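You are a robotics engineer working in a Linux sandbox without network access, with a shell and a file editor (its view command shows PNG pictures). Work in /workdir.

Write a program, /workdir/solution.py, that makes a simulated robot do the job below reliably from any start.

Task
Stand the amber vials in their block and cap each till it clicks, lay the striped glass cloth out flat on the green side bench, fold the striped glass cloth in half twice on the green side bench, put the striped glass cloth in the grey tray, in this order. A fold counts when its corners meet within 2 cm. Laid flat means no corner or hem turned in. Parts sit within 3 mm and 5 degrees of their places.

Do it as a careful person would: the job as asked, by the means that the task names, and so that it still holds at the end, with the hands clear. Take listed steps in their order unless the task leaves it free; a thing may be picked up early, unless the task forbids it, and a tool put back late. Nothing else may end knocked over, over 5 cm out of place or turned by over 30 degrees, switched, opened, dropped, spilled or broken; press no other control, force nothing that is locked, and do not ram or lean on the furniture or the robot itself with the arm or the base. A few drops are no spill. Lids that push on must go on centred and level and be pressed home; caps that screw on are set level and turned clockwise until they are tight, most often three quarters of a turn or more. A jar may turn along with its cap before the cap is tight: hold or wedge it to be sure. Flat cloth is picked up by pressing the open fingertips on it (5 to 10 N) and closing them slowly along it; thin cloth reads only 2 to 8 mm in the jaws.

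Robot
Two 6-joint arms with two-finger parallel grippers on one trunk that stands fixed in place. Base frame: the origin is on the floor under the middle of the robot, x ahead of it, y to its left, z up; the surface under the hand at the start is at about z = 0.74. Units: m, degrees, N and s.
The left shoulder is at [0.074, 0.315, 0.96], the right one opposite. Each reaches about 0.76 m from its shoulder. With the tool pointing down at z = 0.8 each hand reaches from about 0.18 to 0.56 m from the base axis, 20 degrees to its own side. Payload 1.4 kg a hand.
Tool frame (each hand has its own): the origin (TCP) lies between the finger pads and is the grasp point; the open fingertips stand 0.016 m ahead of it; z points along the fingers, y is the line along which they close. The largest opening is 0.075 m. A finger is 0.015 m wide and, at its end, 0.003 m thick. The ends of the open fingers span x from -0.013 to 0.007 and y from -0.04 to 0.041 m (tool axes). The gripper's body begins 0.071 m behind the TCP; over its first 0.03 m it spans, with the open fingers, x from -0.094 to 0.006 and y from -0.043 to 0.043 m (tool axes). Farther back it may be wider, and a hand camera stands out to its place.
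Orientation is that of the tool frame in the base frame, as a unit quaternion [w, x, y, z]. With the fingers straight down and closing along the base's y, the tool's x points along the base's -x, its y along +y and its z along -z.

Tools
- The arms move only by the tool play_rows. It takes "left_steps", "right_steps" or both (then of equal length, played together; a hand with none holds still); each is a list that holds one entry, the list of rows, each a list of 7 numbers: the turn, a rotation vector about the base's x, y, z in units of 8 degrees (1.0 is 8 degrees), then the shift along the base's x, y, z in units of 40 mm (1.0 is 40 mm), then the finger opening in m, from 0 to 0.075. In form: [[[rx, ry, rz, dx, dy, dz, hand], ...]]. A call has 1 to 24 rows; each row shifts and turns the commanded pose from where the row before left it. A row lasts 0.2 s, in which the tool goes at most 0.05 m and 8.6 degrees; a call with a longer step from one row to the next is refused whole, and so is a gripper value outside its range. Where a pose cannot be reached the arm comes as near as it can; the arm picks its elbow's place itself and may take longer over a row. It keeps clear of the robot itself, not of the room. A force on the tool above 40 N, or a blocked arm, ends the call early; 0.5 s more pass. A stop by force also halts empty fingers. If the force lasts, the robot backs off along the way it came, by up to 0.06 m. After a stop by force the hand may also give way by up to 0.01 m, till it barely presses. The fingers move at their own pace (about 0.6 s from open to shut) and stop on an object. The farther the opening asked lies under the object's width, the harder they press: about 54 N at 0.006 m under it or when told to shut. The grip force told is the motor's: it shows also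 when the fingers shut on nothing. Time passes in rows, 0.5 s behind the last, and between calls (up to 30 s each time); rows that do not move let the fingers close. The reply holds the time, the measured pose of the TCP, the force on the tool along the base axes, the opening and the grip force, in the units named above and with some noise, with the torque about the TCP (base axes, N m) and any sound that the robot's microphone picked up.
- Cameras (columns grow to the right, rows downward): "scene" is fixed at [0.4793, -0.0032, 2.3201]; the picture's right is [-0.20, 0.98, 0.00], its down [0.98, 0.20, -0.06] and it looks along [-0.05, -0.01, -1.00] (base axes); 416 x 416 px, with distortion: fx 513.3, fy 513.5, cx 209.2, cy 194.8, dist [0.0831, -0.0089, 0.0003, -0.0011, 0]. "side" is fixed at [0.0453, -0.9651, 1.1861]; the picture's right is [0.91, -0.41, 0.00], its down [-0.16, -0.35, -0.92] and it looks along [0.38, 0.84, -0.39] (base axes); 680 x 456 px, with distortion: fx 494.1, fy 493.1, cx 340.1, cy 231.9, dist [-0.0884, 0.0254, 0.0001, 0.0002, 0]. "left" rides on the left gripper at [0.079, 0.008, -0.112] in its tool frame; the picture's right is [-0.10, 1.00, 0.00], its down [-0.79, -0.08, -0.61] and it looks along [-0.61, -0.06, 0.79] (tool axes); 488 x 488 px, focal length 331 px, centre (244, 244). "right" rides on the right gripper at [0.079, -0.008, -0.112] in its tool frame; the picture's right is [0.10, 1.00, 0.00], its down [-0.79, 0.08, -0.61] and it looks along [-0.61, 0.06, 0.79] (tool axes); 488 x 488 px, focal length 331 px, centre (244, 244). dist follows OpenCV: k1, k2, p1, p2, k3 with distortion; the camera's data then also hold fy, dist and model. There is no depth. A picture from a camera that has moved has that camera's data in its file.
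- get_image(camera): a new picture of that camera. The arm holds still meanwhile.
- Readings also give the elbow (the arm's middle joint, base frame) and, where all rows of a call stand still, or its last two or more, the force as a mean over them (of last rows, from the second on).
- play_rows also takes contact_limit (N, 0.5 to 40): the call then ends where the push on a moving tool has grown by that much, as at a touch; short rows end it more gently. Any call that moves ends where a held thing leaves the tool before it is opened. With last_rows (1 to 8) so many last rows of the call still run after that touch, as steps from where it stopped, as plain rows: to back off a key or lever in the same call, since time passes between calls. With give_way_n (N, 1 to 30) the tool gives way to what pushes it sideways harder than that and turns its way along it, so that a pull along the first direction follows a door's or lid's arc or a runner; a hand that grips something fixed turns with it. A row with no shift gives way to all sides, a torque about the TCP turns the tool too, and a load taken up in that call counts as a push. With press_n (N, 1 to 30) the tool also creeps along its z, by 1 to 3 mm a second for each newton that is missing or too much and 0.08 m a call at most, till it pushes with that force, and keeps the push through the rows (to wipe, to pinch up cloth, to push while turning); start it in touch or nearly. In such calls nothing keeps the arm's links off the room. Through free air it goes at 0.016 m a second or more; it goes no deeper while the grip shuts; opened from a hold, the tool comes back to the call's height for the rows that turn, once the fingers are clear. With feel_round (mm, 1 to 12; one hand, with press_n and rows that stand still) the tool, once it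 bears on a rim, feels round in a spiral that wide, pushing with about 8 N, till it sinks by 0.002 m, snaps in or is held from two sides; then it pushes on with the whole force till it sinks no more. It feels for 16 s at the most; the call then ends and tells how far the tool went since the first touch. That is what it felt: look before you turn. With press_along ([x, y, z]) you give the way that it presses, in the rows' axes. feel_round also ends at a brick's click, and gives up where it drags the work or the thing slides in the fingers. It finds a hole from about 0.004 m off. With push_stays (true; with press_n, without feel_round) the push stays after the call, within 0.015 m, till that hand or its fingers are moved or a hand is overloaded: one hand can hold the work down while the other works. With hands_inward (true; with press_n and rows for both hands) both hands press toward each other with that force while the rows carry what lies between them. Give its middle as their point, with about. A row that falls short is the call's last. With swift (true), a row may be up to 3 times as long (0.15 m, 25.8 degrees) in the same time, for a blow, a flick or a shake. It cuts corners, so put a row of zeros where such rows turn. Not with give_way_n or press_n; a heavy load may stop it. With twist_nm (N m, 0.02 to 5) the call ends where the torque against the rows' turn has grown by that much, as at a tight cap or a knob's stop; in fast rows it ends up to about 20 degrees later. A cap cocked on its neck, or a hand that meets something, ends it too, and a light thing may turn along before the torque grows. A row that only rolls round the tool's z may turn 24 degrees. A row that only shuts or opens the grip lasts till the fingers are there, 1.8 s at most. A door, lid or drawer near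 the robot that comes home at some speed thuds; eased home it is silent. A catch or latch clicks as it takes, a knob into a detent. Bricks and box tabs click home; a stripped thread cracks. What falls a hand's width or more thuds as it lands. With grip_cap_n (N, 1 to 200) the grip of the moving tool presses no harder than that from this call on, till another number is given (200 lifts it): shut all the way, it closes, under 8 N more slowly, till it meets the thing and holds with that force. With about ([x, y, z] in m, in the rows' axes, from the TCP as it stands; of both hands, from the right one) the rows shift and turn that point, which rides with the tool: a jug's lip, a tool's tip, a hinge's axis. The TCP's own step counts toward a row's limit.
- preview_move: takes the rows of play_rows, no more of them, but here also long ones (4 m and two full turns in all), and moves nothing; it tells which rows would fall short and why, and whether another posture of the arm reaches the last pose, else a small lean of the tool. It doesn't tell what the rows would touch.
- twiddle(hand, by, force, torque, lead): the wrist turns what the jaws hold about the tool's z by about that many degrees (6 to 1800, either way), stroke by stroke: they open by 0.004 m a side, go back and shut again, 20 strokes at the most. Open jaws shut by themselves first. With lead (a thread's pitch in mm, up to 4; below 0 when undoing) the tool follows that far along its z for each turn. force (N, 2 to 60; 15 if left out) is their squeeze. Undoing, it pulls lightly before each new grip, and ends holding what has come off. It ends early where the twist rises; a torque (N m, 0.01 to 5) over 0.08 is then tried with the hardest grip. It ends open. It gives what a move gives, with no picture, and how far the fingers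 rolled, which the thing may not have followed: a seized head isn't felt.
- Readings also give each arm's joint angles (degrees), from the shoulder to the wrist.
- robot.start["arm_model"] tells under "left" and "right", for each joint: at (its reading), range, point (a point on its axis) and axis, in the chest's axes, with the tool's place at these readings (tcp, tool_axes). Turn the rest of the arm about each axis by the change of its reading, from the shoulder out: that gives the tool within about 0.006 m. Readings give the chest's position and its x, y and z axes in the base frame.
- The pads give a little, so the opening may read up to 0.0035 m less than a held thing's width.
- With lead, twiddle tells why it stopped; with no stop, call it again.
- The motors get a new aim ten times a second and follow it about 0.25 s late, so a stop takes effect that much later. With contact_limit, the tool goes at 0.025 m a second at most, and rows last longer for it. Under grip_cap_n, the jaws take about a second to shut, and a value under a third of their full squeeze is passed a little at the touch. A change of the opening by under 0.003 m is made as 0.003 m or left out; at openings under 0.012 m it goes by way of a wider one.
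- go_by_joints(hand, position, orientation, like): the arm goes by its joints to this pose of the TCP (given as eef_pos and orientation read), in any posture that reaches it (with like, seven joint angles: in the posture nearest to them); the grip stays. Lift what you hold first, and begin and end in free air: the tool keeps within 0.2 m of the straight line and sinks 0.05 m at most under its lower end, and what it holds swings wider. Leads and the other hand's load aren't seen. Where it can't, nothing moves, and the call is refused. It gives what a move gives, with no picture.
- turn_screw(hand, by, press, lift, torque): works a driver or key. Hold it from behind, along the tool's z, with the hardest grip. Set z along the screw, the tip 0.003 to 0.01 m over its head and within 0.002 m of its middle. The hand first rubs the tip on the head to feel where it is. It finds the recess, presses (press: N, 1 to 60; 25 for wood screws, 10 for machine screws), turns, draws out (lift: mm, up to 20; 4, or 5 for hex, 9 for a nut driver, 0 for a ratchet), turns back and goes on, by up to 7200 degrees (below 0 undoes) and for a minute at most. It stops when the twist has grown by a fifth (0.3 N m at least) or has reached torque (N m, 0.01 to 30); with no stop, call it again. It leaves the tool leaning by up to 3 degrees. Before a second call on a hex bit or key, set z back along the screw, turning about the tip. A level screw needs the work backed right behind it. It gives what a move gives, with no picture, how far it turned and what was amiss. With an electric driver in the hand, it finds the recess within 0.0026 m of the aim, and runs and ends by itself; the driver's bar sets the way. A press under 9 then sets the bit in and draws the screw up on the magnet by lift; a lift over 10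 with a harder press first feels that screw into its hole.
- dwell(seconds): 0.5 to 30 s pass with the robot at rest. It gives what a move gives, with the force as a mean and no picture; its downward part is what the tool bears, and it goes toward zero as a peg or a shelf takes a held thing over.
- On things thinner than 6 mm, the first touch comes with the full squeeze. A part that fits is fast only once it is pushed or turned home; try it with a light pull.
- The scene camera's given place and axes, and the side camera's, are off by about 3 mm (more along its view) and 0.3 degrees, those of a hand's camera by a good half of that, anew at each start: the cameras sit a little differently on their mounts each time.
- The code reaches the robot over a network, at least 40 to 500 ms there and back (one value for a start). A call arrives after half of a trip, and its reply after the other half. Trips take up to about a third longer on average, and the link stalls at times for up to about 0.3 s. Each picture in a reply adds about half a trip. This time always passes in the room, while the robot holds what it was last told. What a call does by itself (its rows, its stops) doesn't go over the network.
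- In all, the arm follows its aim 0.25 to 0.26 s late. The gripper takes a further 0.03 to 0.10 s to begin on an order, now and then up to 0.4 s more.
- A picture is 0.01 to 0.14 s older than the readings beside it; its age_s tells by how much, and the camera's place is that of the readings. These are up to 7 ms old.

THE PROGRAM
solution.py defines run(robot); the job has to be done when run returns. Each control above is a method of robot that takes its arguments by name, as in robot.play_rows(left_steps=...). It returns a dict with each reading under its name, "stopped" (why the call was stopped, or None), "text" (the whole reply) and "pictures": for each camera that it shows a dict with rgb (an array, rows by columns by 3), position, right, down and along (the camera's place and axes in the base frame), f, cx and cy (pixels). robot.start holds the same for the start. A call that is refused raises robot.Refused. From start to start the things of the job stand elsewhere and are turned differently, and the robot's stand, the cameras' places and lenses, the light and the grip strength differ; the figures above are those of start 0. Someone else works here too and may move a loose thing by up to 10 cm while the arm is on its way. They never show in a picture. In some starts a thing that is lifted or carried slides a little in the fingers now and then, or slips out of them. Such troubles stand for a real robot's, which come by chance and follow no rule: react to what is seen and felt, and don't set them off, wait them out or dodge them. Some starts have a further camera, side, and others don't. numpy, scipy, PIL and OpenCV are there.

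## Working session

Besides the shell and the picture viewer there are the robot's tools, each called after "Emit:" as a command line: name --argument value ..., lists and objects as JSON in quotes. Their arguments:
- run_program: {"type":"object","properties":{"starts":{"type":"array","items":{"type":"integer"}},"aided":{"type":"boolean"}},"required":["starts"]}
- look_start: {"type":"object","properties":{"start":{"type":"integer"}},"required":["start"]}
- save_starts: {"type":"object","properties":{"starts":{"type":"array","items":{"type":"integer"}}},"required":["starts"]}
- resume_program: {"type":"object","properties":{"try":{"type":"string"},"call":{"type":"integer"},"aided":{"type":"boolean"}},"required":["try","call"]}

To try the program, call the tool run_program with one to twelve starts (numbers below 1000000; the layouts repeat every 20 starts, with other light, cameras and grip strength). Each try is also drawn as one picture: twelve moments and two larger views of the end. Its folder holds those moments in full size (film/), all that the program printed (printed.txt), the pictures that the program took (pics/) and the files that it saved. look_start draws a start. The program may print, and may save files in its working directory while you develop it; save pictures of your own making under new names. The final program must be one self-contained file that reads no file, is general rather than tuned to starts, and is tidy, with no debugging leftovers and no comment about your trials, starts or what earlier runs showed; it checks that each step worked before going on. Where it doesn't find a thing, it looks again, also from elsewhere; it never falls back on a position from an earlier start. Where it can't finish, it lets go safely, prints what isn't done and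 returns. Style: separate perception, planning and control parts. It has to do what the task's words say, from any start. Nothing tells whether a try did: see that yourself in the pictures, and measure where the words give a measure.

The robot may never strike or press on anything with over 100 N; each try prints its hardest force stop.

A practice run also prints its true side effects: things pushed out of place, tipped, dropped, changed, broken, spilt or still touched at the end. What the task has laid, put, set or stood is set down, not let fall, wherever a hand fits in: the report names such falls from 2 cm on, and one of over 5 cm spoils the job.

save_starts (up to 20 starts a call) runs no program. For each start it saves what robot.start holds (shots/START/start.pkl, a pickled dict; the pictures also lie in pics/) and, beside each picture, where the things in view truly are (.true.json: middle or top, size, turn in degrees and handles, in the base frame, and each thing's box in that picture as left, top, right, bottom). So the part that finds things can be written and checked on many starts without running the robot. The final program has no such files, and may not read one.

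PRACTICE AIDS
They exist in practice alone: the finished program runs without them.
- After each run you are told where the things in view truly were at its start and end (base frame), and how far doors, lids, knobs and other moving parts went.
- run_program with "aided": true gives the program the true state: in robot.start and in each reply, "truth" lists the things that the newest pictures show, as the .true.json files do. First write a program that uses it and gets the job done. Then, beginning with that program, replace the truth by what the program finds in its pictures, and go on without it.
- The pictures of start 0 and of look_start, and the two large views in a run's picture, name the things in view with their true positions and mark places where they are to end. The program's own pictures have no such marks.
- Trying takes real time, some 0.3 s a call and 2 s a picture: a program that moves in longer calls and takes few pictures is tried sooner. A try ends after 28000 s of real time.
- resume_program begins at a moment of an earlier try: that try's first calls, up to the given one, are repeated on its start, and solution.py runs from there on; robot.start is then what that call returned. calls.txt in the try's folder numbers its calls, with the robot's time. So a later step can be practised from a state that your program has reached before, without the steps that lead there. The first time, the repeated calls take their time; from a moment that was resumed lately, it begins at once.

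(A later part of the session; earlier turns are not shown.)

```bash
cd /workdir; python3 dev/sm.py 032 | cut -c1-190
```

```text
520 {stopped in row 2 (left hand)} {stopped in row 2 (left hand)} vials@381.4 #305 -> .23 [114 202 164 23.] [-.09 0 .47 .21] 44 20  
   hang[0.66] o2.1 tail(0.91) o1.8 taut0.550 #350 -> .56 [546 325 455 14.] [0 0 .96 0 ] 95 17  
   edge[0.0,0.96]s-1 o2.4/2.4 taut0.426 #377 -> .94 [472 330 458 295.] [.9 .91 .63 0 ] 13 22  
   edge[0.9,0.91]s1 o2.4/2.1 taut0.427 #405 -> .99 [448 327 474 326.] [.95 .8 .87 .86] 18 1  
   edge[0.95,0.8]s1 o2.4/3.0 taut0.392 #432 -> .97 [460 299 474 326.] [.8 0 .88 .84] 23 3  
   edge[0.84,0.88]s-1 o2.1/2.4 taut0.428 #462 -> .98 [458 299 472 324.] [.93 0 .92 .82] 32 3  
   IRON 1 #479 -> .99 [456 318 472 326.] [.93 .26 .9 .86] 17 2  
   IRON 1 #496 -> 1.00 [456 322 471 329.] [.92 .34 .9 .84] 14 3  
   FOLD 1 {stopped in row 7 (left hand)} o2.1/2.1 #523 -> [32, 4] mm1.65 
   FOLD 2 o2.4 #549 -> 44 mm0.97 
   STOW 58.0 0.008 {stopped in row 7 (right hand} o2.4 #586 -> 40 mm0.84
521 vials@349.3 #301 -> .23 [147 163 113 245.] [0 0 0 .38] 70 8  
   hang[0.42] o2.0 tail(0.92) o0.0 [TROUBLE tail the fingers did not catch the cloth] tail(0.88) o2.0 taut0.573 #364 -> .54 [562 305 443 2.] [0 0 .94 0 ] 103 14  
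   edge[0.0,0.94]s-1 o2.8/2.0 taut0.426 #394 -> .98 [465 333 473 305.] [.92 .95 .91 .09] 11 4  
   edge[0.92,0.95]s1 o2.4/2.0 taut0.424 #422 -> .97 [464 324 476 318.] [.66 .89 .93 .89] 12 5  
   edge[0.89,0.93]s-1 o2.0/2.4 taut0.422 #450 -> .99 [468 330 472 328.] [.88 .95 .78 .66] 7 5  
   FOLD 1 o2.4/2.0 #470 -> [6, 5] mm0.56 
   FOLD 2 o2.4 #494 -> 32 mm2.38 
   STOW 42.0 0.016 o2.8 #529 -> 27 mm2.19
522 {stopped in row 2 (left hand)} vials@360.9 #274 -> .26 [115 254 148 234.] [0 .28 0 0 ] 44 20  
   hang[0.36] o2.1 tail(0.89) o1.8 taut0.550 #317 -> .55 [552 315 453 3.] [0 0 .97 0 ] 87 11  
   edge[0.0,0.97]s-1 o2.1/2.4 taut0.446 #346 -> .98 [467 332 464 326.] [.9 .95 .88 .28] 13 13  
   edge[0.9,0.95]s1 o2.4/2.1 taut0.421 #376 -> .99 [470 324 470 33.] [.92 .91 .88 .79] 8 5  
   FOLD 1 o2.1/2.1 #398 -> [4, 13] mm0.53 
   FOLD 2 o3.0 #423 -> 53 mm1.90 
   STOW 58.0 0.0 {stopped in row 8 (right hand} o3.3 #459 -> 40 mm1.09
523 {stopped in row 2 (left hand)} {stopped in row 2 (left hand)} vials@409.4 #310 -> .25 [156 144 243 164.] [.08 0 0 .7 ] 64 13  
   hang[0.7] o2.2 tail(0.68) o1.3 taut0.577 #357 -> .54 [512 313 447 12.] [ 0 -.12 .95 0 ] 81 20  
   edge[0.0,0.95]s-1 o2.5/2.2 taut0.421 #384 -> .90 [475 332 444 303.] [.91 .94 .46 0 ] 17 27  
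   edge[0.91,0.94]s1 o2.2/1.9 taut0.422 #412 -> .99 [470 328 474 326.] [.88 .9 .91 .94] 5 5 flat 
   FOLD 1 {stopped in row 7 (left hand)} o2.2/2.2 #439 -> [10, 8] mm0.90 
   FOLD 2 o5.8 #464 -> 19 mm0.63 
   STOW 58.0 0.008 {stopped in row 7 (right hand} o3.4 #502 -> 11 mm0.72
524 [TROUBLE the vial did not go in 0.0232] [TROUBLE the fingers did not get round the cap 0.044] [TROUBLE the cap is not where it was 0.0752] {stopped in row 2 (left hand)} {stopped in row 
   hang[0.46] o2.4 tail(0.89) o0.0 [TROUBLE tail the fingers did not catch the cloth] tail(0.01) tail(-0.35) o2.0 taut0.519 tail(0.22) tail(0.25) tail(0.26) o2.4 taut0.511 tail(0.91) {stoppe
   edge[0.0,0.97]s-1 o2.4/2.4 taut0.426 #546 -> .92 [467 319 449 29.] [ .96 .88 .72 -.22] 15 12  
   edge[0.96,0.88]s1 o2.4/2.0 taut0.426 #576 -> .97 [460 328 470 322.] [.91 .97 .9 .86] 7 5 flat 
   FOLD 1 o2.4/2.4 #598 -> [6, 6] mm1.12 
   FOLD 2 o3.2 #624 -> 25 mm2.22 
   STOW 42.0 0.016 {stopped in row 7 (right hand} o2.4 #660 -> 17 mm1.22
525 {stopped in row 2 (left hand)} {stopped in row 2 (left hand)} {stopped in row 2 (left hand)} vials@297.4 #264 -> .28 [112 268 112 269.] [.34 0 0 0 ] 54 4  
   hang[0.34] o2.7 tail(0.0) tail(0.0) tail(0.4) o2.2 taut0.493 tail(0.14) tail(0.53) o2.7 taut0.511 tail(0.19) tail(0.06) tail(0.32) o2.3 taut0.523 #400 -> .56 [526 326 426 19.] [ 0 0 .95 -
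   edge[-0.1,0.95]s-1 o3.2/2.3 taut0.428 #426 -> .92 [469 332 431 318.] [.85 .91 .89 .45] 20 32  
   edge[0.85,0.91]s1 o2.7/2.0 taut0.422 #454 -> .97 [466 328 425 321.] [.87 .9 .92 0 ] 29 1  
   IRON 3 #471 -> .98 [468 330 428 327.] [.92 .94 .94 .63] 30 2  
   IRON 3 #489 -> .98 [466 332 422 33.] [.88 .87 .95 .58] 33 2  
   FOLD 1 {stopped in row 7 (right hand} o2.1/2.0 #515 -> [6, 31] mm3.86 
   FOLD 2 o3.8 #541 -> 26 mm1.25 
   STOW 58.0 0.0 {stopped in row 9 (right hand} o2.7 #576 -> 21 mm0.75
526 {stopped in row 2 (left hand)} [TROUBLE the cap did not go in 0.0268] {stopped in row 2 (left hand)} vials@474.4 #382 -> .27 [121 237 109 26.] [ 0 0 0 -.36] 72 9  
   hang[0.73] o2.0 tail(0.0) tail(0.0) tail(0.0) o2.8 taut0.522 tail(-0.04) tail(0.69) o2.8 taut0.502 tail(0.13) tail(0.13) tail(0.15) o2.0 taut0.543 #517 -> .54 [544 260 438 33.] [ 0 -.35 .
   edge[0.0,0.93]s-1 o2.8/2.4 taut0.429 #544 -> .82 [470 333 470 177.] [.02 .95 .83 0 ] 39 47  
   edge[0.02,0.95]s1 o2.4/2.0 taut0.430 #574 -> .95 [466 328 476 289.] [.13 .93 .95 .42] 12 8  
   IRON 3 #594 -> .96 [466 330 474 295.] [.29 .93 .96 .58] 10 2  
   FOLD 1 o2.2/2.2 #616 -> [6, 6] mm1.80 
   FOLD 2 o3.2 #643 -> 28 mm1.59 
   STOW 58.0 0.008 o3.6 #677 -> 23 mm1.36
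527 {stopped in row 2 (left hand)} {stopped in row 2 (left hand)} vials@299.6 #259 -> .23 [214 128 229 94.] [-.17 0 0 .39] 69 40  
   hang[0.39] o1.9 tail(0.84) o1.9 taut0.555 #310 -> .57 [554 332 454 16.] [0 .48 .97 0 ] 57 6  
   edge[0.0,0.97]s-1 o2.4/2.4 taut0.415 #338 -> .95 [458 325 458 317.] [.92 .7 .87 .07] 18 21  
   IRON 1 #356 -> .97 [467 332 462 321.] [.93 .89 .89 0 ] 12 21  
   edge[0.93,0.89]s1 o2.4/2.4 taut0.427 #384 -> .99 [466 332 472 33.] [.91 .9 .87 .91] 6 4 flat 
   FOLD 1 o2.2/2.2 #404 -> [10, 9] mm0.57 
   FOLD 2 o2.4 #428 -> 32 mm1.48 
   STOW 42.0 0.016 o2.2 #462 -> 52 mm2.06
528 {stopped in row 2 (left hand)} {stopped in row 2 (left hand)} vials@401.4 #329 -> .26 [158 278 108 22.] [.58 0 .46 0 ] 44 32  
   hang[0.58] o1.7 tail(0.91) o1.7 taut0.566 #376 -> .55 [540 317 448 18.] [0 0 .95 0 ] 89 10  
   edge[0.0,0.95]s-1 o10.2/3.1 taut0.419 #402 -> .97 [469 322 464 316.] [.91 .9 .65 .54] 11 11  
   edge[0.91,0.9]s1 o2.4/1.7 taut0.430 #432 -> .98 [464 326 406 341.] [.93 .86 .91 0 ] 53 5  
   IRON 3 #452 -> .98 [462 328 403 341.] [.88 .86 .92 0 ] 55 5  
   IRON 3 #471 -> .99 [465 329 405 342.] [.9 .85 .91 0 ] 55 5  
   edge[0.9,0.85]s1 o2.4/1.7 taut0.419 #501 -> .98 [466 330 412 335.] [.85 .94 .92 0 ] 50 3  
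   IRON 3 #520 -> .99 [468 332 408 342.] [.9 .93 .9 0 ] 51 4  
   IRON 3 #537 -> .99 [468 332 406 343.] [.89 .93 .88 0 ] 54 4  
   edge[0.89,0.93]s1 o2.7/2.4 taut0.432 #565 -> .98 [464 330 466 28.] [.89 .93 .87 0 ] 47 3  
   IRON 3 #582 -> .99 [464 330 459 287.] [.92 .93 .89 0 ] 46 2  
   IRON 3 #600 -> .99 [464 330 463 283.] [.92 .94 .9 0 ] 47 2  
   edge[0.92,0.94]s1 o2.4/2.0 taut0.420 #630 -> .98 [468 330 418 338.] [.9 .93 .9 0 ] 44 2  
   FOLD 1 o2.0/2.0 #651 -> [6, 11] mm0.87 
   FOLD 2 o3.1 #677 -> 82 mm0.94 
   STOW 58.0 0.0 o3.1 #714 -> 17 mm0.88
529 {stopped in row 2 (left hand)} {stopped in row 2 (left hand)} vials@420.7 #281 -> .25 [ 77 265 155 233.] [ 0 0 -.3 .2] 56 32  
   hang[0.2] o3.3 tail(0.68) o2.2 taut0.429 tail(0.77) o2.2 taut0.530 #356 -> .56 [566 19 311 459.] [0 0 0 .93] 71 17  
   hang[0.93] o2.2 tail(-0.27) tail(-0.0) tail(-0.32) o4.1 taut0.532 #415 -> .53 [504 324 445 19.] [0 0 .96 0 ] 91 22  
   edge[0.0,0.96]s-1 o3.3/2.2 taut0.418 #440 -> .87 [457 332 422 29.] [ .96 .92 .43 -.39] 16 27  
   edge[0.96,0.92]s1 o2.2/1.5 taut0.408 #468 -> .98 [456 334 448 321.] [.94 .95 .91 0 ] 24 6  
   FOLD 1 {stopped in row 7 (left hand)} o2.2/2.2 #494 -> [9, 41] mm2.35 
   FOLD 2 o3.3 #520 -> 56 mm1.69 
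   STOW 58.0 0.008 {stopped in row 8 (right hand} o2.6 #555 -> 49 mm1.44
530 {stopped in row 2 (left hand)} [TROUBLE the vial has moved 0.0749] [TROUBLE the cap is not where it was 0.0746] vials@528.0 #386 -> .25 [ 89 269 113 24.] [ 0 .13 -.03 .02] 76 20  
   hang[0.61] o2.1 tail(0.92) o1.8 taut0.562 #433 -> .55 [515 296 415 37.] [0 .5 .95 0 ] 61 16  
   edge[0.0,0.95]s-1 o3.4/2.6 taut0.418 #460 -> .75 [460 332 434 171.] [.92 .9 .79 0 ] 25 35  
   edge[0.92,0.9]s1 o2.3/2.1 taut0.422 #488 -> .99 [468 324 470 324.] [.92 .91 .84 .86] 9 2 flat 
   FOLD 1 o2.1/2.3 #510 -> [8, 12] mm0.90 
   FOLD 2 o2.6 #537 -> 33 mm2.57 
   STOW 42.0 0.016 {stopped in row 6 (right hand} o1.8 #576 -> 15 mm1.95
531 [TROUBLE the vial has moved 0.0749] {stopped in row 2 (left hand)} vials@435.3 #367 -> .27 [148 269 141 181.] [.6 0 0 0 ] 62 58  
   hang[0.6] o2.2 tail(-0.16) tail(-0.59) tail(-0.63) {stopped in row 6 (left hand)} o1.4 taut0.509 tail(-0.15) tail(-0.15) tail(-0.2) o2.4 taut0.529 [TROUBLE the hands were stopped: right h
   hang[0.67] o2.2 tail(0.45) tail(0.1) tail(0.66) o4.1 taut0.551 #547 -> .54 [546 307 451 17.] [0 0 .96 0 ] 91 8  
   edge[0.0,0.96]s-1 o2.6/2.2 taut0.383 #577 -> .81 [452 331 454 208.] [.04 .79 .9 0 ] 53 62  
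   edge[0.04,0.79]s1 o2.4/2.4 taut0.431 #606 -> .90 [466 332 472 276.] [-.27 .92 .85 .76] 13 16  
   FOLD 1 o2.2/2.2 #628 -> [4, 5] mm1.08 
   FOLD 2 o2.6 #654 -> 16 mm1.84 
   STOW 58.0 0.0 o1.9 #688 -> 29 mm1.59
```

```bash
cd /workdir; python3 - <<'E'
import cv2,numpy as np
L='520:350 521:364 522:317 523:357 525:400 526:517 527:310 528:376 529:356 529:415 530:433 531:547'.split()
ims=[cv2.resize(cv2.imread('runs/032_start%s/m%04d.jpg'%(a.split(':')[0],int(a.split(':')[1]))),None,fx=.55,fy=.55,interpolation=cv2.INTER_AREA) for a in L]
cv2.imwrite('dev/m0.png',np.vstack([np.hstack(ims[i:i+4]) for i in range(0,12,4)]))
E
cat src/b_cam.py
```

```text
# =====================================================================================================
# Perception: cameras, colours and edges
# =====================================================================================================

class View:
    """A picture with its camera's lens and pose (axes: right, down, along as columns)."""

    range = 3.0

    def __init__(self, picture):
        self.rgb = np.asarray(picture["rgb"])
        self.position = np.array(picture["position"], float)
        axes = np.column_stack([picture["right"], picture["down"], picture["along"]])
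        self.axes = Rotation.from_matrix(axes).as_matrix()
        self.focal = vec(picture["f"], picture.get("fy", picture["f"]))
        self.centre = vec(picture["cx"], picture["cy"]) - 0.5
        self.dist = np.array(picture.get("dist", np.zeros(5)), float)
        self.clear = np.ones(self.rgb.shape[:2], np.float32)
        self.measure_colours()

    def measure_colours(self):
        """Logarithms of brightness and of colour ratios, the latter freed of the camera's cast by the bench's colour."""
        logs = np.log(cv2.GaussianBlur(self.rgb.astype(np.float32), (0, 0), 0.6) + 8.0)
        self.light = logs.mean(axis=2)
        self.green = logs[..., 1] - 0.5 * (logs[..., 0] + logs[..., 2])
        self.bench_green = float(np.clip(np.percentile(self.green[self.clear > 0], 90), 0.17, 0.26))
        bench = (self.green > 0.75 * self.bench_green) & (self.green < 0.3) & (self.clear > 0)
        warm = logs[..., 0] - logs[..., 2]
        self.bench_light = float(np.median(self.light[bench] if bench.sum() > 500 else self.light))
        warm -= np.median(warm[bench]) + 0.07 if bench.sum() > 500 else 0.0
        self.red, self.amber = warm / 2 - self.green, warm / 2 + self.green

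    def hide(self, points, border):
        """Marks the picture of a convex thing as telling nothing."""
        shape = np.zeros(self.clear.shape, np.uint8)
        if ((points - self.position) @ self.axes[:, 2]).min() > 0.02:
            cv2.fillConvexPoly(shape, cv2.convexHull(np.round(self.project(points)).astype(np.int32)), 1)
            self.clear[cv2.dilate(shape, np.ones((2 * border + 1,) * 2, np.uint8)) > 0] = 0

    def project(self, points, pose=None):
        position, axes = pose or (self.position, self.axes)
        local = (np.asarray(points, float) - position) @ axes
        xy = local[..., :2] / np.maximum(local[..., 2:], 1e-3)
        return self.distort(xy) * self.focal + self.centre

    def distort(self, xy):
        if not self.dist.any():
            return xy
        k1, k2, p1, p2, k3 = self.dist
        x, y = xy[..., 0], xy[..., 1]
        r2 = np.minimum(x * x + y * y, 2.0)
        gain = 1 + r2 * (k1 + r2 * (k2 + r2 * k3))
        return np.stack([x * gain + 2 * p1 * x * y + p2 * (r2 + 2 * x * x),
                         y * gain + 2 * p2 * x * y + p1 * (r2 + 2 * y * y)], axis=-1)

    def rays(self, pixels):
        seen = (np.asarray(pixels, float) - self.centre) / self.focal
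        xy = seen
        for _ in range(6):
            xy = xy + seen - self.distort(xy)
        return np.concatenate([xy, np.ones_like(xy[..., :1])], axis=-1) @ self.axes.T

    def on_plane(self, pixels, z):
        rays = self.rays(pixels)
        return self.position + rays * (z - self.position[2]) / np.minimum(rays[..., 2:], -1e-3)


class HandView(View):
    """A hand camera's picture. Its pose follows the arm's calibration; the gripper is masked out."""

    range = 0.8

    def __init__(self, picture, model, opening, border=7):
        super().__init__(picture)
        self.model, self.opening, self.play = model, opening, np.zeros(6)
        tool = self.axes @ model.seat[1].T
        self.joints = model.solve(self.position - tool @ model.seat[0], tool)[0]
        for slab in gripper_slabs(opening):
            cv2.fillConvexPoly(self.clear, cv2.convexHull(self.project(slab, model.true_seat()).astype(np.int32)), 0)
        self.clear[380:] = 0
        self.clear = cv2.erode(self.clear, np.ones((2 * border + 1,) * 2, np.uint8))
        self.measure_colours()
        self.refresh()

    def refresh(self):
        self.tool = self.model.pose(self.joints + self.play)
        self.position, self.axes = self.model.camera(*self.tool)
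        return self


def sample(image, pixels, outside=0.0):
    pixels = np.asarray(pixels, float)
    return ndimage.map_coordinates(image, [pixels[..., 1], pixels[..., 0]], order=1, cval=outside)


def greenness(view, pixels):
    """1 on the bare bench, 0 on things that are not green, nan where the picture does not tell."""
    level = np.clip(sample(view.green, pixels) / view.bench_green, 0.0, 1.0)
    return np.where(sample(view.clear, pixels) > 0.99, level, np.nan)


class Plan:
    """A square grid over the bench, for seeing pictures from above."""

    def __init__(self, low, high, cell):
        self.low, self.cell = np.asarray(low, float)[:2], cell
        self.xy = np.stack(np.meshgrid(*(np.arange(low[i], high[i], cell) for i in (0, 1)), indexing="ij"), axis=-1)

    def pixels(self, view, z):
        return view.project(np.dstack([self.xy, np.full(self.xy.shape[:2], z)]))

    def point(self, index, z=BENCH_Z):
        return at_height(self.low + np.asarray(index, float) * self.cell, z)

    def index(self, points):
        return (np.asarray(points, float)[..., :2] - self.low) / self.cell


def trace_edges(view, image, points, normals, reach, tangents=None):
    """Searches across a projected outline for where the image rises outward, or a list of images changes either way.

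    Gives those pixels, the directions of the search and which of them were found."""
    start = view.project(points)
    along = view.project(points + 1e-4 * (np.cross(UP, normals) if tangents is None else tangents)) - start
    across = along[:, ::-1] * (1, -1) / np.maximum(np.linalg.norm(along, axis=1, keepdims=True), 1e-9)
    across *= np.sign(np.sum((view.project(points + 1e-4 * normals) - start) * across, axis=1))[:, None]
    steps = np.arange(-reach - 1.0, reach + 1.01, 0.5)
    pixels = start[:, None] + steps[None, :, None] * across[:, None]
    values = np.array([sample(layer, pixels) for layer in (image if isinstance(image, list) else [image])])
    rise = values[..., 4:] - values[..., :-4]
    rise = np.linalg.norm(rise, axis=0) if isinstance(image, list) else rise[0]
    best = rise.argmax(axis=1)
    inner = np.clip(best, 1, rise.shape[1] - 2)
    a, b, c = (rise[np.arange(len(points)), inner + k] for k in (-1, 0, 1))
    offset = steps[2:-2][inner] + 0.25 * np.clip((a - c) / np.minimum(a - 2 * b + c, -1e-6), -1, 1)
    found = (b > 0.06) & (best == inner) & (sample(view.clear, pixels).min(axis=1) > 0.99)
    return start + offset[:, None] * across, across, found


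def largest(mask):
    labels, count = ndimage.label(mask)
    return labels == np.argmax(np.bincount(labels.ravel())[1:]) + 1 if count else mask


def peaks(score, least, apart, most):
    """Indices of the highest local maxima."""
    found = np.argwhere((score >= least) & (score == ndimage.maximum_filter(score, 2 * apart + 1)))
    return found[np.argsort(-score[tuple(found.T)])[:most]]


def find_fingertips(views):
    """Pixels of the two open fingertips, which stand dark at the same place in all these pictures of one hand."""
    light = np.percentile([v.light for v in views], 75, axis=0).astype(np.float32)
    tips = []
    for u, v in np.round(views[0].project(FINGERTIPS, views[0].model.seat)).astype(int):
        patch = cv2.resize(light[v - 28:v + 32, u - 30:u + 30], None, fx=4, fy=4, interpolation=cv2.INTER_CUBIC)
        labels = ndimage.label(patch < (np.percentile(patch, 3) + np.median(patch[:60])) / 2)[0]
        rows, columns = np.nonzero(labels == np.argmax(np.bincount(labels[-1], minlength=2)[1:]) + 1)
        if len(rows) < 500 or rows.min() == 0:
            return None
        end = rows < rows.min() + 32
        tips.append((vec(columns[end].mean(), rows[end].mean()) + 0.5) / 4 - 0.5 + (u - 30, v - 28))
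    return np.array(tips)
```

View /workdir/dev/m0.png

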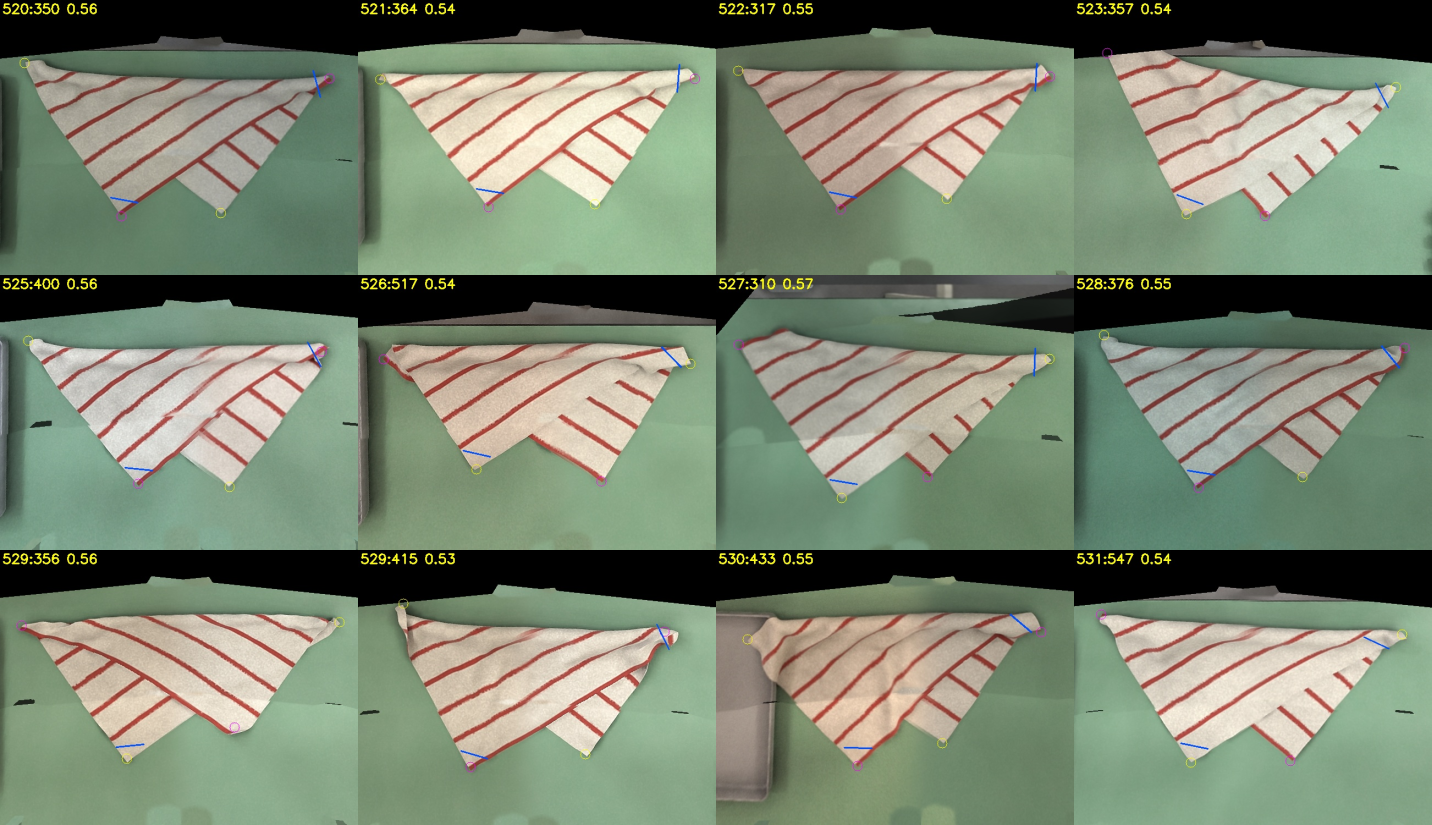

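```bash
cd /workdir; cat src/d_ctrl.py; cat dev/rp.py; ls runs/032_start520/pics | grep -c scene; for s in 520 521 522 523 524 525; do ls runs/032_start$s/pics | grep scene.png | tr '\n' ' '; echo; done
```

```text
# =====================================================================================================
# Control
# =====================================================================================================

ROW_SHIFT, ROW_TURN, ROW_TIME, ROWS_PER_CALL = 0.04, 8.0, 0.2, 24
JOINT_STIFFNESS = vec(80, 80, 80, 10, 10, 10)


class Trouble(Exception):
    """A step that did not work."""


class Friction:
    """How far an arm's joints trail their command: by an offset, and by a lag against the way each last moved."""

    def __init__(self):
        self.state = np.column_stack([np.zeros(6), np.radians([0.18, 0.8, 0.55, 0.4, 0.35, 0.3])])
        self.doubt = np.tile(np.diag(np.radians([0.3, 0.1]) ** 2), (6, 1, 1))
        self.side = np.zeros(6)

    def commands(self, at, command, path):
        """Joint commands with which joints that stand at these angles follow the path."""
        commands = []
        for wanted in path:
            moving = np.abs(wanted - at) > np.radians(0.06)
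            self.side, at = np.where(moving, np.sign(wanted - at), self.side), np.where(moving, wanted, at)
            command = np.where(moving, wanted + self.state[:, 0] + self.side * self.state[:, 1], command)
            commands.append(command)
        return commands

    def blur(self, degrees):
        self.doubt[:, 0, 0] += np.radians(degrees) ** 2

    def learn(self, trail):
        for j in np.nonzero(self.side)[0]:
            slope = vec(1, self.side[j])
            gain = self.doubt[j] @ slope / (slope @ self.doubt[j] @ slope + np.radians(0.18) ** 2)
            self.state[j] += gain * (trail[j] - slope @ self.state[j])
            self.doubt[j] += np.diag(np.radians([0.04, 0.01]) ** 2) - np.outer(gain, slope @ self.doubt[j])


class Arms:
    """Moves the two hands. All poses are true ones; the arm models turn them into the robot's own."""

    def __init__(self, robot):
        self.robot, self.reading, self.heard = robot, robot.start, ""
        self.model = {h: ArmModel(robot.start, h) for h in HANDS}
        self.friction = {h: Friction() for h in HANDS}
        self.told = {h: self.read(h) for h in HANDS}
        self.goal = {h: self.pose(h) for h in HANDS}
        self.jaws = {h: OPEN for h in HANDS}

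    def read(self, hand):
        w, x, y, z = self.reading[hand + "_orientation"]
        return np.array(self.reading[hand + "_eef_pos"], float), Rotation.from_quat([x, y, z, w]).as_matrix()

    def joints(self, hand):
        return self.model[hand].solve(*self.read(hand))[0]

    def pose(self, hand):
        return self.model[hand].pose(self.joints(hand))

    def opening(self, hand):
        return float(self.reading[hand + "_opening"])

    def force(self, hand):
        return np.array(self.reading.get(hand + "_mean force", self.reading[hand + "_force"]), float)

    def picture(self, camera, **options):
        picture = self.robot.get_image(camera=camera)["pictures"][camera]
        return HandView(picture, self.model[camera], self.opening(camera), **options) if camera in HANDS else View(picture)

    def send(self, tracks, **options):
        """Plays one commanded (position, axes, opening) per row and hand. Tells why it stopped, if it did."""
        rows, paths = {h: [] for h in tracks}, {h: [self.told[h]] for h in tracks}
        for row in zip(*tracks.values()):
            steps = {h: (rotvec(R @ paths[h][-1][1].T), p - paths[h][-1][0]) for h, (p, R, _) in zip(tracks, row)}
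            longest = max(max(np.degrees(norm(turn)) / 8.5, norm(shift) / 0.049) for turn, shift in steps.values())
            parts = int(longest) + 1
            for (hand, (turn, shift)), (_, _, jaws) in list(zip(steps.items(), row)) * parts:
                values = *np.degrees(turn) / parts / ROW_TURN, *shift / parts / ROW_SHIFT, np.clip(jaws, 0, OPEN)
                rows[hand].append([round(float(v), 6) for v in values])
                paths[hand].append((paths[hand][-1][0] + shift / parts, rot(turn / parts) @ paths[hand][-1][1]))
        count, self.heard = len(next(iter(rows.values()))), ""
        size = int(np.ceil(count / np.ceil(count / ROWS_PER_CALL)))
        for first in range(0, count, size):
            try:
                self.reading = self.robot.play_rows(**{h + "_steps": [rows[h][first:first + size]] for h in rows}, **options)
            except self.robot.Refused as refusal:
                self.relax(*rows)
                return str(refusal)
            self.heard += self.reading["text"]
            for hand in rows:
                self.jaws[hand], self.told[hand] = rows[hand][first:first + size][-1][6], paths[hand][first:first + size + 1][-1]
            stopped = self.reading["stopped"] or next((key for key in self.reading if "out of reach" in key), None)
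            if stopped:
                self.relax(*rows)
                return stopped
        return None

    def relax(self, *hands):
        """Makes the pose that a hand has got to its command and its goal, so that it no longer presses or pulls."""
        for hand in hands:
            at, self.told[hand] = self.reading, self.read(hand)
            try:
                self.reading = self.robot.go_by_joints(hand=hand, position=at[hand + "_eef_pos"],
                                                       orientation=at[hand + "_orientation"], like=at[hand + "_joint angles"])
            except self.robot.Refused:
                self.friction[hand].blur(1.0)
            self.goal[hand], self.friction[hand].side = self.pose(hand), np.zeros(6)

    def follow(self, tracks, **options):
        """Leads the hands along true (position, axes, opening) rows, allowing for the joints' friction."""
        commanded = {}
        for hand, track in tracks.items():
            model, path = self.model[hand], [self.model[hand].joints(p, R) for p, R, _ in track]
            commands = self.friction[hand].commands(self.joints(hand), model.solve(*self.told[hand])[0], path)
            commanded[hand] = [(*model.forward(q), row[2]) for q, row in zip(commands, track)]
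            self.friction[hand].blur(0.1 * min(norm(path[-1] - self.joints(hand)), 1.0))
            self.goal[hand] = track[-1][:2]
        return self.send(commanded, **options)

    def through(self, stations, speed=0.2, **options):
        """Moves through stations, each {hand: (position, axes[, opening])}; the hands arrive together."""
        return self.follow(plan_rows(self.model, self.goal, self.jaws, stations, speed), **options)

    def move(self, hand, p, R=None, jaws=None, **options):
        R = self.goal[hand][1] if R is None else R
        return self.through([{hand: (p, R, self.jaws[hand] if jaws is None else jaws)}], **options)

    def shift(self, hand, by, **options):
        return self.move(hand, self.goal[hand][0] + by, **options)

    def hold(self, jaws, rows=1, **options):
        """Keeps the commands and sets the {hand: opening}."""
        return self.send({h: [(*self.told[h], jaws[h])] * rows for h in jaws}, **options)

    def settle(self, *hands, within=0.001, tries=2):
        """Brings hands that are in free air closer to their goals."""
        for attempt in range(tries + 1):
            tracks = {}
            for hand in hands:
                self.friction[hand].learn(self.model[hand].solve(*self.told[hand])[0] - self.joints(hand))
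                (p, R), (goal, axes) = self.pose(hand), self.goal[hand]
                if norm(p - goal) > within or norm(rotvec(R @ axes.T)) > 12 * within:
                    tracks[hand] = [(goal, axes, self.jaws[hand])]
            if not tracks or attempt == tries or self.follow(tracks):
                return

    def lead(self, hand, force):
        """By how much the joints' commands must lead the joints for this force at the TCP."""
        points, axes, tcp, _ = self.model[hand].chain(self.joints(hand))
        return np.cross(axes, tcp - points) @ force / JOINT_STIFFNESS

    def push(self, forces, rows=4):
        """Adds {hand: force} to what the hands exert."""
        tracks = {}
        for hand, force in forces.items():
            model, lead = self.model[hand], self.lead(hand, force)
            told = model.solve(*self.told[hand])[0]
            tracks[hand] = [(*model.forward(told + lead * min(k / rows, 1)), self.jaws[hand]) for k in range(1, rows + 2)]
        return self.send(tracks)

    def feel_down(self, hand, newtons):
        """Presses what is held down and feels round until it sinks."""
        if not self.hold({hand: self.jaws[hand]}, rows=2, press_n=newtons, press_along=[0, 0, -1], feel_round=5):
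            self.relax(hand)
# replay helpers: W,R = replayed(rundir) gives a calibrated Workplace; R.view(n) gives the picture of call n
exec(open('/workdir/dev/lib.py').read())
for _f in sorted(glob.glob('/workdir/src/[a-e]_*.py')): exec(compile(open(_f).read(),_f,'exec'))
import time
QUIET=[not os.environ.get("V")]
def note(*a):
    if not QUIET[0]: print(*a)
def dbg(*a,**k): pass
def truth_near(p): return ''
class Fake:
    class Refused(Exception): pass
    def __init__(s,d):
        s.d=d; s.L,P=loadpics(d); s.n=0; s.last={}; s.truths={}
        for i,c,p,last,t in P: s.L[i][2]['pictures'][c]=p; s.last[i]=last; s.truths[i]=t
        s.start=s.L[0][2]
    def __getattr__(s,name):
        def f(**k):
            if name=='go_by_joints' and s.L[s.n+1][0]!=name: return s.L[s.n][2]
            s.n+=1; assert s.L[s.n][0]==name,(s.n,name,s.L[s.n][0]); return s.L[s.n][2]
        return f
    def view(s,n,models,**o):
        (c,p),=s.L[n][2]['pictures'].items()
        return HandView(p,models[c],s.last[n][c+'_opening'],**o) if c in HANDS else View(p)
    def views(s,models,cams=HANDS,first=1,**o):
        for n in range(first,len(s.L)):
            if s.L[n][0]=='get_image' and s.L[n][1]['camera'] in cams: yield n,s.view(n,models,**o)
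def replayed(d,fresh=False):
    R=Fake(d); f=d+'/W.pkl'
    W=Workplace(R)
    if os.path.exists(f) and not fresh:
        W.arms.robot=None; st=pickle.load(open(f,'rb')); W.__dict__.update(st); W.arms.robot=R
    else:
        W.calibrate(); W.arms.robot=None; pickle.dump(W.__dict__,open(f,'wb')); W.arms.robot=R
    return W,R
def dots(im,px,col,r=1):
    for q in px: cv2.circle(im,tuple(int(round(a)) for a in np.clip(q,-99,1999)),r,col,-1)
6
000_scene.png 004_scene.png 559_scene.png 
000_scene.png 004_scene.png 503_scene.png 
000_scene.png 004_scene.png 429_scene.png 
000_scene.png 004_scene.png 468_scene.png 
000_scene.png 004_scene.png 224_scene.png 636_scene.png 
000_scene.png 004_scene.png 553_scene.png 
```

```bash
cd /workdir; cat src/e_job.py
```

```text
# =====================================================================================================
# The job: getting to know the bench
# =====================================================================================================

CRUISE = BENCH_Z + 0.085


class Workplace:
    """The arms, and what is known of the bench."""

    def __init__(self, robot):
        self.arms = Arms(robot)
        self.models, self.survey, self.fixed_views = self.arms.model, None, []
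        self.fixed_cameras = [name for name in ("scene", "side") if name in robot.start["pictures"]]

    def look(self, poses):
        poses = {hand: pose for hand, pose in poses.items() if pose is not None}
        if poses:
            self.arms.through([poses], speed=0.22)
        return [self.arms.picture(hand) for hand in poses]

    def lookouts(self, outward=45, heading=45):
        return {hand: lookout(self.models[hand], outward, heading) for hand in HANDS}

    def find_landmarks(self, survey):
        views = self.fixed_views = [self.arms.picture(name) for name in self.fixed_cameras]
        for edge in map(find_bench_edge, views):
            if survey.bench.pose is None and edge is not None:
                survey.bench.put((edge, 0.0, 0.0))
        for mark, shape in ((survey.block, (BLOCK_SIZE, BLOCK_TOP, range(-30, 31, 10))),
                            (survey.tray, (TRAY_SIZE, TRAY_TOP - 0.01, range(-45, 46, 5)))):
            (score, pose), view = max(((find_box(view, *shape), view) for view in views), key=lambda match: match[0][0])
            if mark.pose is None and score > 0.6:
                mark.put(pose)
                mark.follow(view, (3, 2))
                mark.put(mark.pose)

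    def take_survey(self):
        """Finds the landmarks, and the arms' errors from pictures of them. Tells whether all pictures agree."""
        survey = Survey(self.models)
        for outward, heading in ((45, 45), (0, 0), (-25, -35), (80, 80)):
            if outward < 80 or len(survey.landmarks()) < 3:
                survey.views += self.look(self.lookouts(outward, heading))
            if len(survey.landmarks()) < 3:
                self.find_landmarks(survey)
        if len(survey.landmarks()) < 3:
            return False
        block, tray, close = at_height(survey.block.pose, BLOCK_TOP), at_height(survey.tray.pose, TRAY_TOP), []
        for turn, tilt, distance in ((0, -8, 0.26), (50, 5, 0.25), (0, 30, 0.28), (-50, 5, 0.25), (0, 5, 0.33)):
            close += self.look({"left": gaze(self.models["left"], block, distance, turn, tilt),
                                "right": gaze(self.models["right"], tray, distance + 0.13, -turn, tilt, 140)})
        survey.views += close
        for hand in HANDS:
            self.models[hand].errors[:] = ArmModel.USUAL
            survey.tips[hand] = find_fingertips(survey.views_of(hand))
            survey.align_wrist(hand)
        survey.adjust((18, 14, 10, 10, 6, 4, 3))
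        survey.ends = find_bench_ends(survey.views + self.fixed_views, survey.bench.pose[0])
        self.survey, self.arms.goal = survey, {hand: self.arms.pose(hand) for hand in HANDS}
        shares = [(survey.block if view.model is self.models["left"] else survey.tray).agreement(view) for view in close]
        note("survey", np.round(shares, 2), survey.block.pose, survey.tray.pose, survey.bench.pose[0], survey.ends)
        return min(shares) > 0.3

    def calibrate(self):
        if not any(self.take_survey() for _ in range(3)) and self.survey is None:
            raise Trouble("the bench, the block or the tray was not found")
        self.arms.through([{"right": self.lookouts()["right"]}])


# =====================================================================================================
# The job: vials and caps
# =====================================================================================================

HOLE_FLOOR, CAP_OVERLAP = BLOCK_TOP - 0.016, 0.010
HOLES = range(4)


class VialWork:
    """Stands the vials in the block and caps them."""

    def __init__(self, place):
        self.arms, self.survey, self.block = place.arms, place.survey, place.survey.block
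        self.hand, self.model, self.parts = "left", place.models["left"], Parts(place.survey)
        self.filled, self.unclicked, self.held = {VIAL: set(), CAP: set()}, set(), None
        self.heap = heap_posts(self.survey.views + place.fixed_views, self.survey)
        for view in self.survey.views:
            self.parts.notice(view)

    def seat(self, kind, number):
        """Where the foot of a part is to end."""
        z = HOLE_FLOOR + (VIAL.height - CAP_OVERLAP if kind is CAP else 0.0)
        return self.block.placed(at_height(hole_centres()[number], z))

    def room(self, but=None):
        slab = self.block.placed([(x, y, 0) for x in np.linspace(-0.019, 0.019, 4) for y in np.linspace(-0.079, 0.079, 14)])
        posts = [(x, y, 0.009, BLOCK_TOP) for x, y, _ in slab] + self.heap + self.parts.posts(but)
        posts += [(x, y, 0.008, TRAY_TOP) for x, y, _ in self.survey.tray.placed(rectangle(TRAY_SIZE, 0, 0.02, 0)[0])]
        posts += [(*self.seat(kind, number)[:2], kind.radius, self.seat(kind, number)[2] + kind.height)
                  for kind, numbers in self.filled.items() for number in numbers if number != but]
        return Room(posts, self.survey)

    def across(self):
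        return float(np.degrees(self.block.pose[2]))

    def travel(self, p, R, jaws=None, grip=None):
        """Goes up, over and down to a pose, high enough for the hand and what it holds."""
        arms, hand = self.arms, self.hand
        (start, axes), cloud = arms.goal[hand], hand_cloud(self.model, OPEN)
        cloud = cloud if grip is None else np.vstack([cloud, grip.foot])
        height = CRUISE - min((cloud @ R[2]).min(), (cloud @ axes[2]).min())
        jaws = arms.jaws[hand] if jaws is None else jaws
        stations = [(at_height(start, height), axes)] if start[2] < height - 0.002 else []
        stations += [(at_height(p, max(p[2], height)), R, jaws)] + ([(p, R, jaws)] if p[2] < height else [])
        if arms.through([{hand: station} for station in stations], speed=0.18):
            raise Trouble("the hand was stopped on its way")
        if grip is not None and arms.opening(hand) < 0.01:
            raise Trouble("the %s was lost" % grip.kind.name)

    def look_at(self, target, distance=0.33, turn=0.0, grip=None):
        pose = gaze(self.model, target, distance, turn, 10)
        if pose is not None:
            self.travel(*pose, OPEN if grip is None else None, grip)
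        return self.arms.picture(self.hand)

    def hunt(self):
        """Looks round the block until all parts that are still wanted are known."""
        wanted = {kind: len(HOLES) - len(numbers) for kind, numbers in self.filled.items()}
        if all(len(self.parts.of(kind)) >= count for kind, count in wanted.items()):
            return
        scene, centre = self.arms.picture("scene"), at_height(self.block.pose, BENCH_Z)
        hints = [foot for kind in wanted for foot in self.parts.search(scene, kind)]
        places = [centre + (x, y, 0) for x, y in ((0.2, 0.15), (0.2, -0.15), (0, -0.3), (-0.1, -0.1), (-0.1, 0.12), (0.05, 0.28))]
        for number, target in enumerate(hints + places):
            if all(len(self.parts.of(kind)) >= count for kind, count in wanted.items()):
                return
            if number >= len(hints) or all(norm(target - part.foot) > 0.025 for part in self.parts.items):
                self.parts.notice(self.look_at(target))

    def track_block(self, view):
        """Follows the block in a hand camera's picture. Tells whether it is still about where it was."""
        before, clear = (self.block.pose, self.block.rise), view.clear.copy()
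        for number in self.filled[VIAL]:
            view.hide(VIAL.hull(self.seat(VIAL, number) + 0.004 * UP), 5)
        share, view.clear = self.block.follow(view, (8, 5, 3, 2), rise=0.001), clear
        note("  block", (self.block.pose - before[0]) * 1e3, "rise %.1f" % (self.block.rise * 1e3), "%.2f" % share)
        if share <= 0.55:
            self.block.pose, self.block.rise = before
        return share > 0.55

    def find_block(self, grip=None):
        """Looks for the block afresh."""
        before = self.block.pose
        for turn in (0, 45, -45):
            view = self.look_at(at_height(self.block.pose, BLOCK_TOP), 0.36, turn, grip)
            score, pose = find_box(view, BLOCK_SIZE, BLOCK_TOP, np.degrees(before[2]) + np.arange(-80, 91, 5))
            self.block.pose = pose if score > 0.5 else before
            if self.track_block(view):
                return
        self.block.pose = before
        raise Trouble("the block was not found")

    def take(self, part, grip, heading):
        arms, hand, kind = self.arms, self.hand, part.kind
        note("take", kind.name, part.foot, "tilt %d heading %d" % (grip.tilt, heading))
        planned = part.foot
        self.travel(*grip.pose(part.foot + (CRUISE - BENCH_Z - grip.kind.height / 2) * UP, heading), OPEN)
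        view = arms.picture(hand, border=4)
        if part not in self.parts.notice(view):
            self.parts.items = [other for other in self.parts.items if other is not part]
            dbg(view, [(kind, part.foot, UP)], 'gone')
            raise Trouble("the %s is not where it was" % kind.name)
        if norm(part.foot - planned) > 0.008:
            raise Trouble("the %s has moved" % kind.name)
        p, R = grip.pose(part.foot, heading)
        arms.move(hand, p + (0.04 if kind is VIAL else 0.025) * UP, R, grip.wide, speed=0.1)
        arms.settle(hand, within=0.002)
        stopped = arms.move(hand, p + 0.004 * UP, speed=0.05)
        view = arms.picture(hand, border=2)
        foot, _, share = kind.fit(view, at_height(part.foot, BENCH_Z), spread=(0.004, 0.004, 0.0007, 0.001), reaches=(10, 6, 3, 2))
        note("  low", (part.foot - planned) * 1e3, (foot - part.foot) * 1e3, "%.2f" % share, truth_near(foot))
        if stopped or share < 0.4 or arms.pose(hand)[0][2] > p[2] + 0.011:
            dbg(view, [(kind, foot, UP)], 'low')
            raise Trouble("the fingers did not get round the %s" % kind.name)
        arms.move(hand, *grip.pose(foot, heading), speed=0.03)
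        arms.settle(hand, within=0.0012)
        p, R = arms.pose(hand)
        arms.hold({hand: 2 * kind.radius - 0.008}, rows=2)
        arms.hold({hand: 0.0})
        self.parts.items.remove(part)
        if abs(arms.opening(hand) + 0.001 - 2 * kind.radius) > 0.003:
            raise Trouble("the fingers did not close on the %s" % kind.name)
        grip.foot, self.held = R.T @ (foot - p) * (1, 0, 1), grip

    def let_go(self, grip):
        self.arms.relax(self.hand)
        self.arms.hold({self.hand: grip.loose}, rows=2)
        self.held = None
        self.arms.shift(self.hand, (0.03 if grip.kind is VIAL else 0.02) * UP, speed=0.05)

    def set_aside(self, grip):
        """Stands the held part on a free spot of the bench."""
        spot = free_spot(self.model, grip, self.room())
        if spot is None:
            raise Trouble("there is no room for the " + grip.kind.name)
        foot, heading = spot
        note("aside", foot, heading)
        self.travel(*grip.pose(foot + 0.02 * UP, heading), grip=grip)
        grip.see(self.arms.picture(self.hand, border=2))
        self.arms.move(self.hand, *grip.pose(foot + 0.006 * UP, heading), speed=0.04)
        self.arms.move(self.hand, *grip.pose(foot - 0.004 * UP, heading), speed=0.02)
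        self.let_go(grip)
        self.parts.items.append(Part(grip.kind, foot, 0.3))

    def fetch(self, kind, number):
        """Picks up the nearest loose part for this hole. One that takes a steep hand is first brought nearer."""
        self.hunt()
        if not self.parts.of(kind):
            raise Trouble("no %s was found" % kind.name)
        part = min(self.parts.of(kind), key=lambda part: self.model.distance(part.foot))
        room, seat = self.room(part), self.seat(kind, number)
        cost, grip, heading = plan_pick(self.model, kind, part.foot, room, seat, self.across())
        easy = plan_pick(self.model, kind, seat, self.room(number), None, None)[1]
        if grip is None or easy is not None and grip.tilt > max(20, easy.tilt + 10):
            cost, grip, heading = plan_pick(self.model, kind, part.foot, room, None, None)
            if grip is None:
                raise Trouble("a %s is out of reach" % kind.name)
            self.take(part, grip, heading)
            self.set_aside(grip)
            return None
        self.take(part, grip, heading)
        return grip

    def line_up(self, grip, number):
        """Brings the held part close over its seat. Gives the seat as it is seen from there, and the heading."""
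        arms, hand, kind = self.arms, self.hand, grip.kind
        seat, heights = self.seat(kind, number), [0.06, 0.024] if kind is VIAL else [0.042, 0.026]
        for attempt in range(7):
            cost, heading = grip.best_heading(self.model, seat, grip.loose, self.room(number), self.across())
            if cost > 9:
                break
            pose = grip.pose(seat + heights[0] * UP, heading)
            if len(heights) > 1:
                self.travel(*pose, grip=grip)
            elif arms.move(hand, *pose, speed=0.06) or arms.settle(hand):
                raise Trouble("the hand was stopped over the block")
            view = arms.picture(hand, border=2)
            if not grip.see(view):
                dbg(view, [(kind, *grip.placed(view.tool))], 'unseen')
                break
            found = self.track_block(view)
            dbg(view, [(kind, *grip.placed(view.tool))], 'up', self.block)
            if not found:
                self.find_block(grip)
                seat, heights = self.seat(kind, number), [0.06, heights[-1]]
                continue
            seat = self.seat(kind, number)
            if kind is CAP:
                foot, _, share = VIAL.fit(view, self.seat(VIAL, number), spread=(0.001, 0.001, 0.0005, 0.001), above=0.025)
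                note("  mouth", (foot - self.seat(VIAL, number)) * 1e3, "%.2f" % share)
                seat = at_height(foot, seat[2])
            foot, axis = grip.placed(view.tool)
            note("  miss", (foot - seat) * 1e3)
            if len(heights) == 1 and norm((foot - seat)[:2]) < 0.0012 + 0.0003 * attempt and axis[2] > np.cos(0.03):
                return seat, heading
            heights = heights[-1:]
        raise Trouble("the %s could not be lined up" % kind.name)

    def height(self, grip, seat):
        return grip.placed(self.arms.pose(self.hand))[0][2] - seat[2]

    def lower(self, grip, number, entered):
        """Lowers the held part till it is less than this high over its seat, feeling for the way in."""
        arms, hand = self.arms, self.hand
        for offset in (0.0, -0.0015, 0.0015):
            seat, heading = self.line_up(grip, number)
            seat = seat + offset * direction(heading)
            arms.move(hand, *grip.pose(seat + (entered - 0.004) * UP, heading), speed=0.02)
            note("  down %.1f" % (self.height(grip, seat) * 1e3))
            if self.height(grip, seat) < entered:
                arms.move(hand, *grip.pose(seat - 0.003 * UP, heading), speed=0.02)
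            if self.height(grip, seat) > 0.005 and arms.opening(hand) > 0.01:
                arms.feel_down(hand, 6)
            note("  IN %.1f" % (self.height(grip, seat) * 1e3))
            if arms.opening(hand) < 0.01:
                raise Trouble("the %s was lost" % grip.kind.name)
            if self.height(grip, seat) < 0.005:
                return
            arms.relax(hand)
            arms.shift(hand, 0.015 * UP, speed=0.04)
        raise Trouble("the %s did not go in" % grip.kind.name)

    def press_till_click(self, most):
        """Presses down harder and harder. Tells whether the cap clicked."""
        arms, hand = self.arms, self.hand
        z, force, clicked = arms.pose(hand)[0][2], 0.0, False
        while not clicked and force < most and arms.pose(hand)[0][2] > z - 0.008:
            stopped, force = arms.push({hand: -4.0 * UP}, rows=3), force + 4.0
            clicked = "snap" in arms.heard or "click" in arms.heard
            if stopped:
                return clicked
        note("  pressed", force, clicked, (arms.pose(hand)[0][2] - z) * 1e3, arms.force(hand))
        return clicked

    def thumb(self, number, heading, tilt):
        """Presses a cap home with the shut fingertips."""
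        arms, hand, R = self.arms, self.hand, tool_axes(heading, tilt)
        p = self.seat(CAP, number) + CAP.height * UP - R @ vec(0.005 * np.sign(tilt), 0, 0.016)
        arms.hold({hand: 0.006}, rows=3)
        arms.move(hand, p + 0.008 * UP, R, speed=0.04)
        arms.settle(hand)
        arms.move(hand, p - 0.001 * UP, R, speed=0.02)
        clicked = self.press_till_click(32)
        arms.relax(hand)
        arms.shift(hand, 0.02 * UP, speed=0.05)
        return clicked

    def place(self, kind, number):
        grip = self.fetch(kind, number)
        if grip is None:
            return
        self.lower(grip, number, 0.0125 if kind is VIAL else 0.0065)
        clicked = kind is VIAL or self.press_till_click(24)
        self.let_go(grip)
        self.filled[kind].add(number)
        if not clicked and not self.thumb(number, bearing(-self.arms.goal[self.hand][1][:, 0]), grip.tilt):
            self.unclicked.add(number)

    def recover(self):
        """After a step that did not work: stands what is held on the bench, and lifts the hand."""
        arms, hand = self.arms, self.hand
        if self.held is not None and arms.opening(hand) > 0.01:
            self.set_aside(self.held)
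        self.held = None
        arms.hold({hand: max(arms.jaws[hand], 0.04)}, rows=2)
        p, R = arms.pose(hand)
        arms.move(hand, at_height(p, max(p[2], CRUISE + 0.02)), R, speed=0.08)

    def inspect(self, kind):
        """Checks in pictures that the holes have this part; those that have not count as empty again."""
        missing = set(self.filled[kind])
        for turn in (0, 35, -35):
            self.find_block()
            centre = at_height(self.block.pose, BLOCK_TOP)
            view = self.look_at(centre, 0.24, self.across() - self.model.radial(centre) + turn)
            self.track_block(view)
            for number in sorted(missing):
                seat = self.seat(kind, number)
                foot, _, share = kind.fit(view, seat, spread=(0.001, 0.001, 0.002, 0.001), above=0.018 if kind is VIAL else -1.0)
                note("inspect", kind.name, number, (foot - seat) * 1e3, "%.2f" % share)
                if share > 0.5 and norm(foot - seat) < 0.0035:
                    missing.remove(number)
            if not missing:
                break
        self.filled[kind] -= missing

    def waiting(self, kind):
        return sorted((set(HOLES) if kind is VIAL else self.filled[VIAL]) - self.filled[kind])

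    def run(self):
        for kind in (VIAL, CAP):
            for _ in range(18):
                if not self.waiting(kind):
                    break
                try:
                    self.place(kind, self.waiting(kind)[0])
                    if not self.waiting(kind):
                        self.inspect(kind)
                except Trouble as trouble:
                    note("TROUBLE", trouble, self.arms.opening(self.hand))
                    dbg(self.arms.picture(self.hand), [], 'trouble')
                    self.recover()
```

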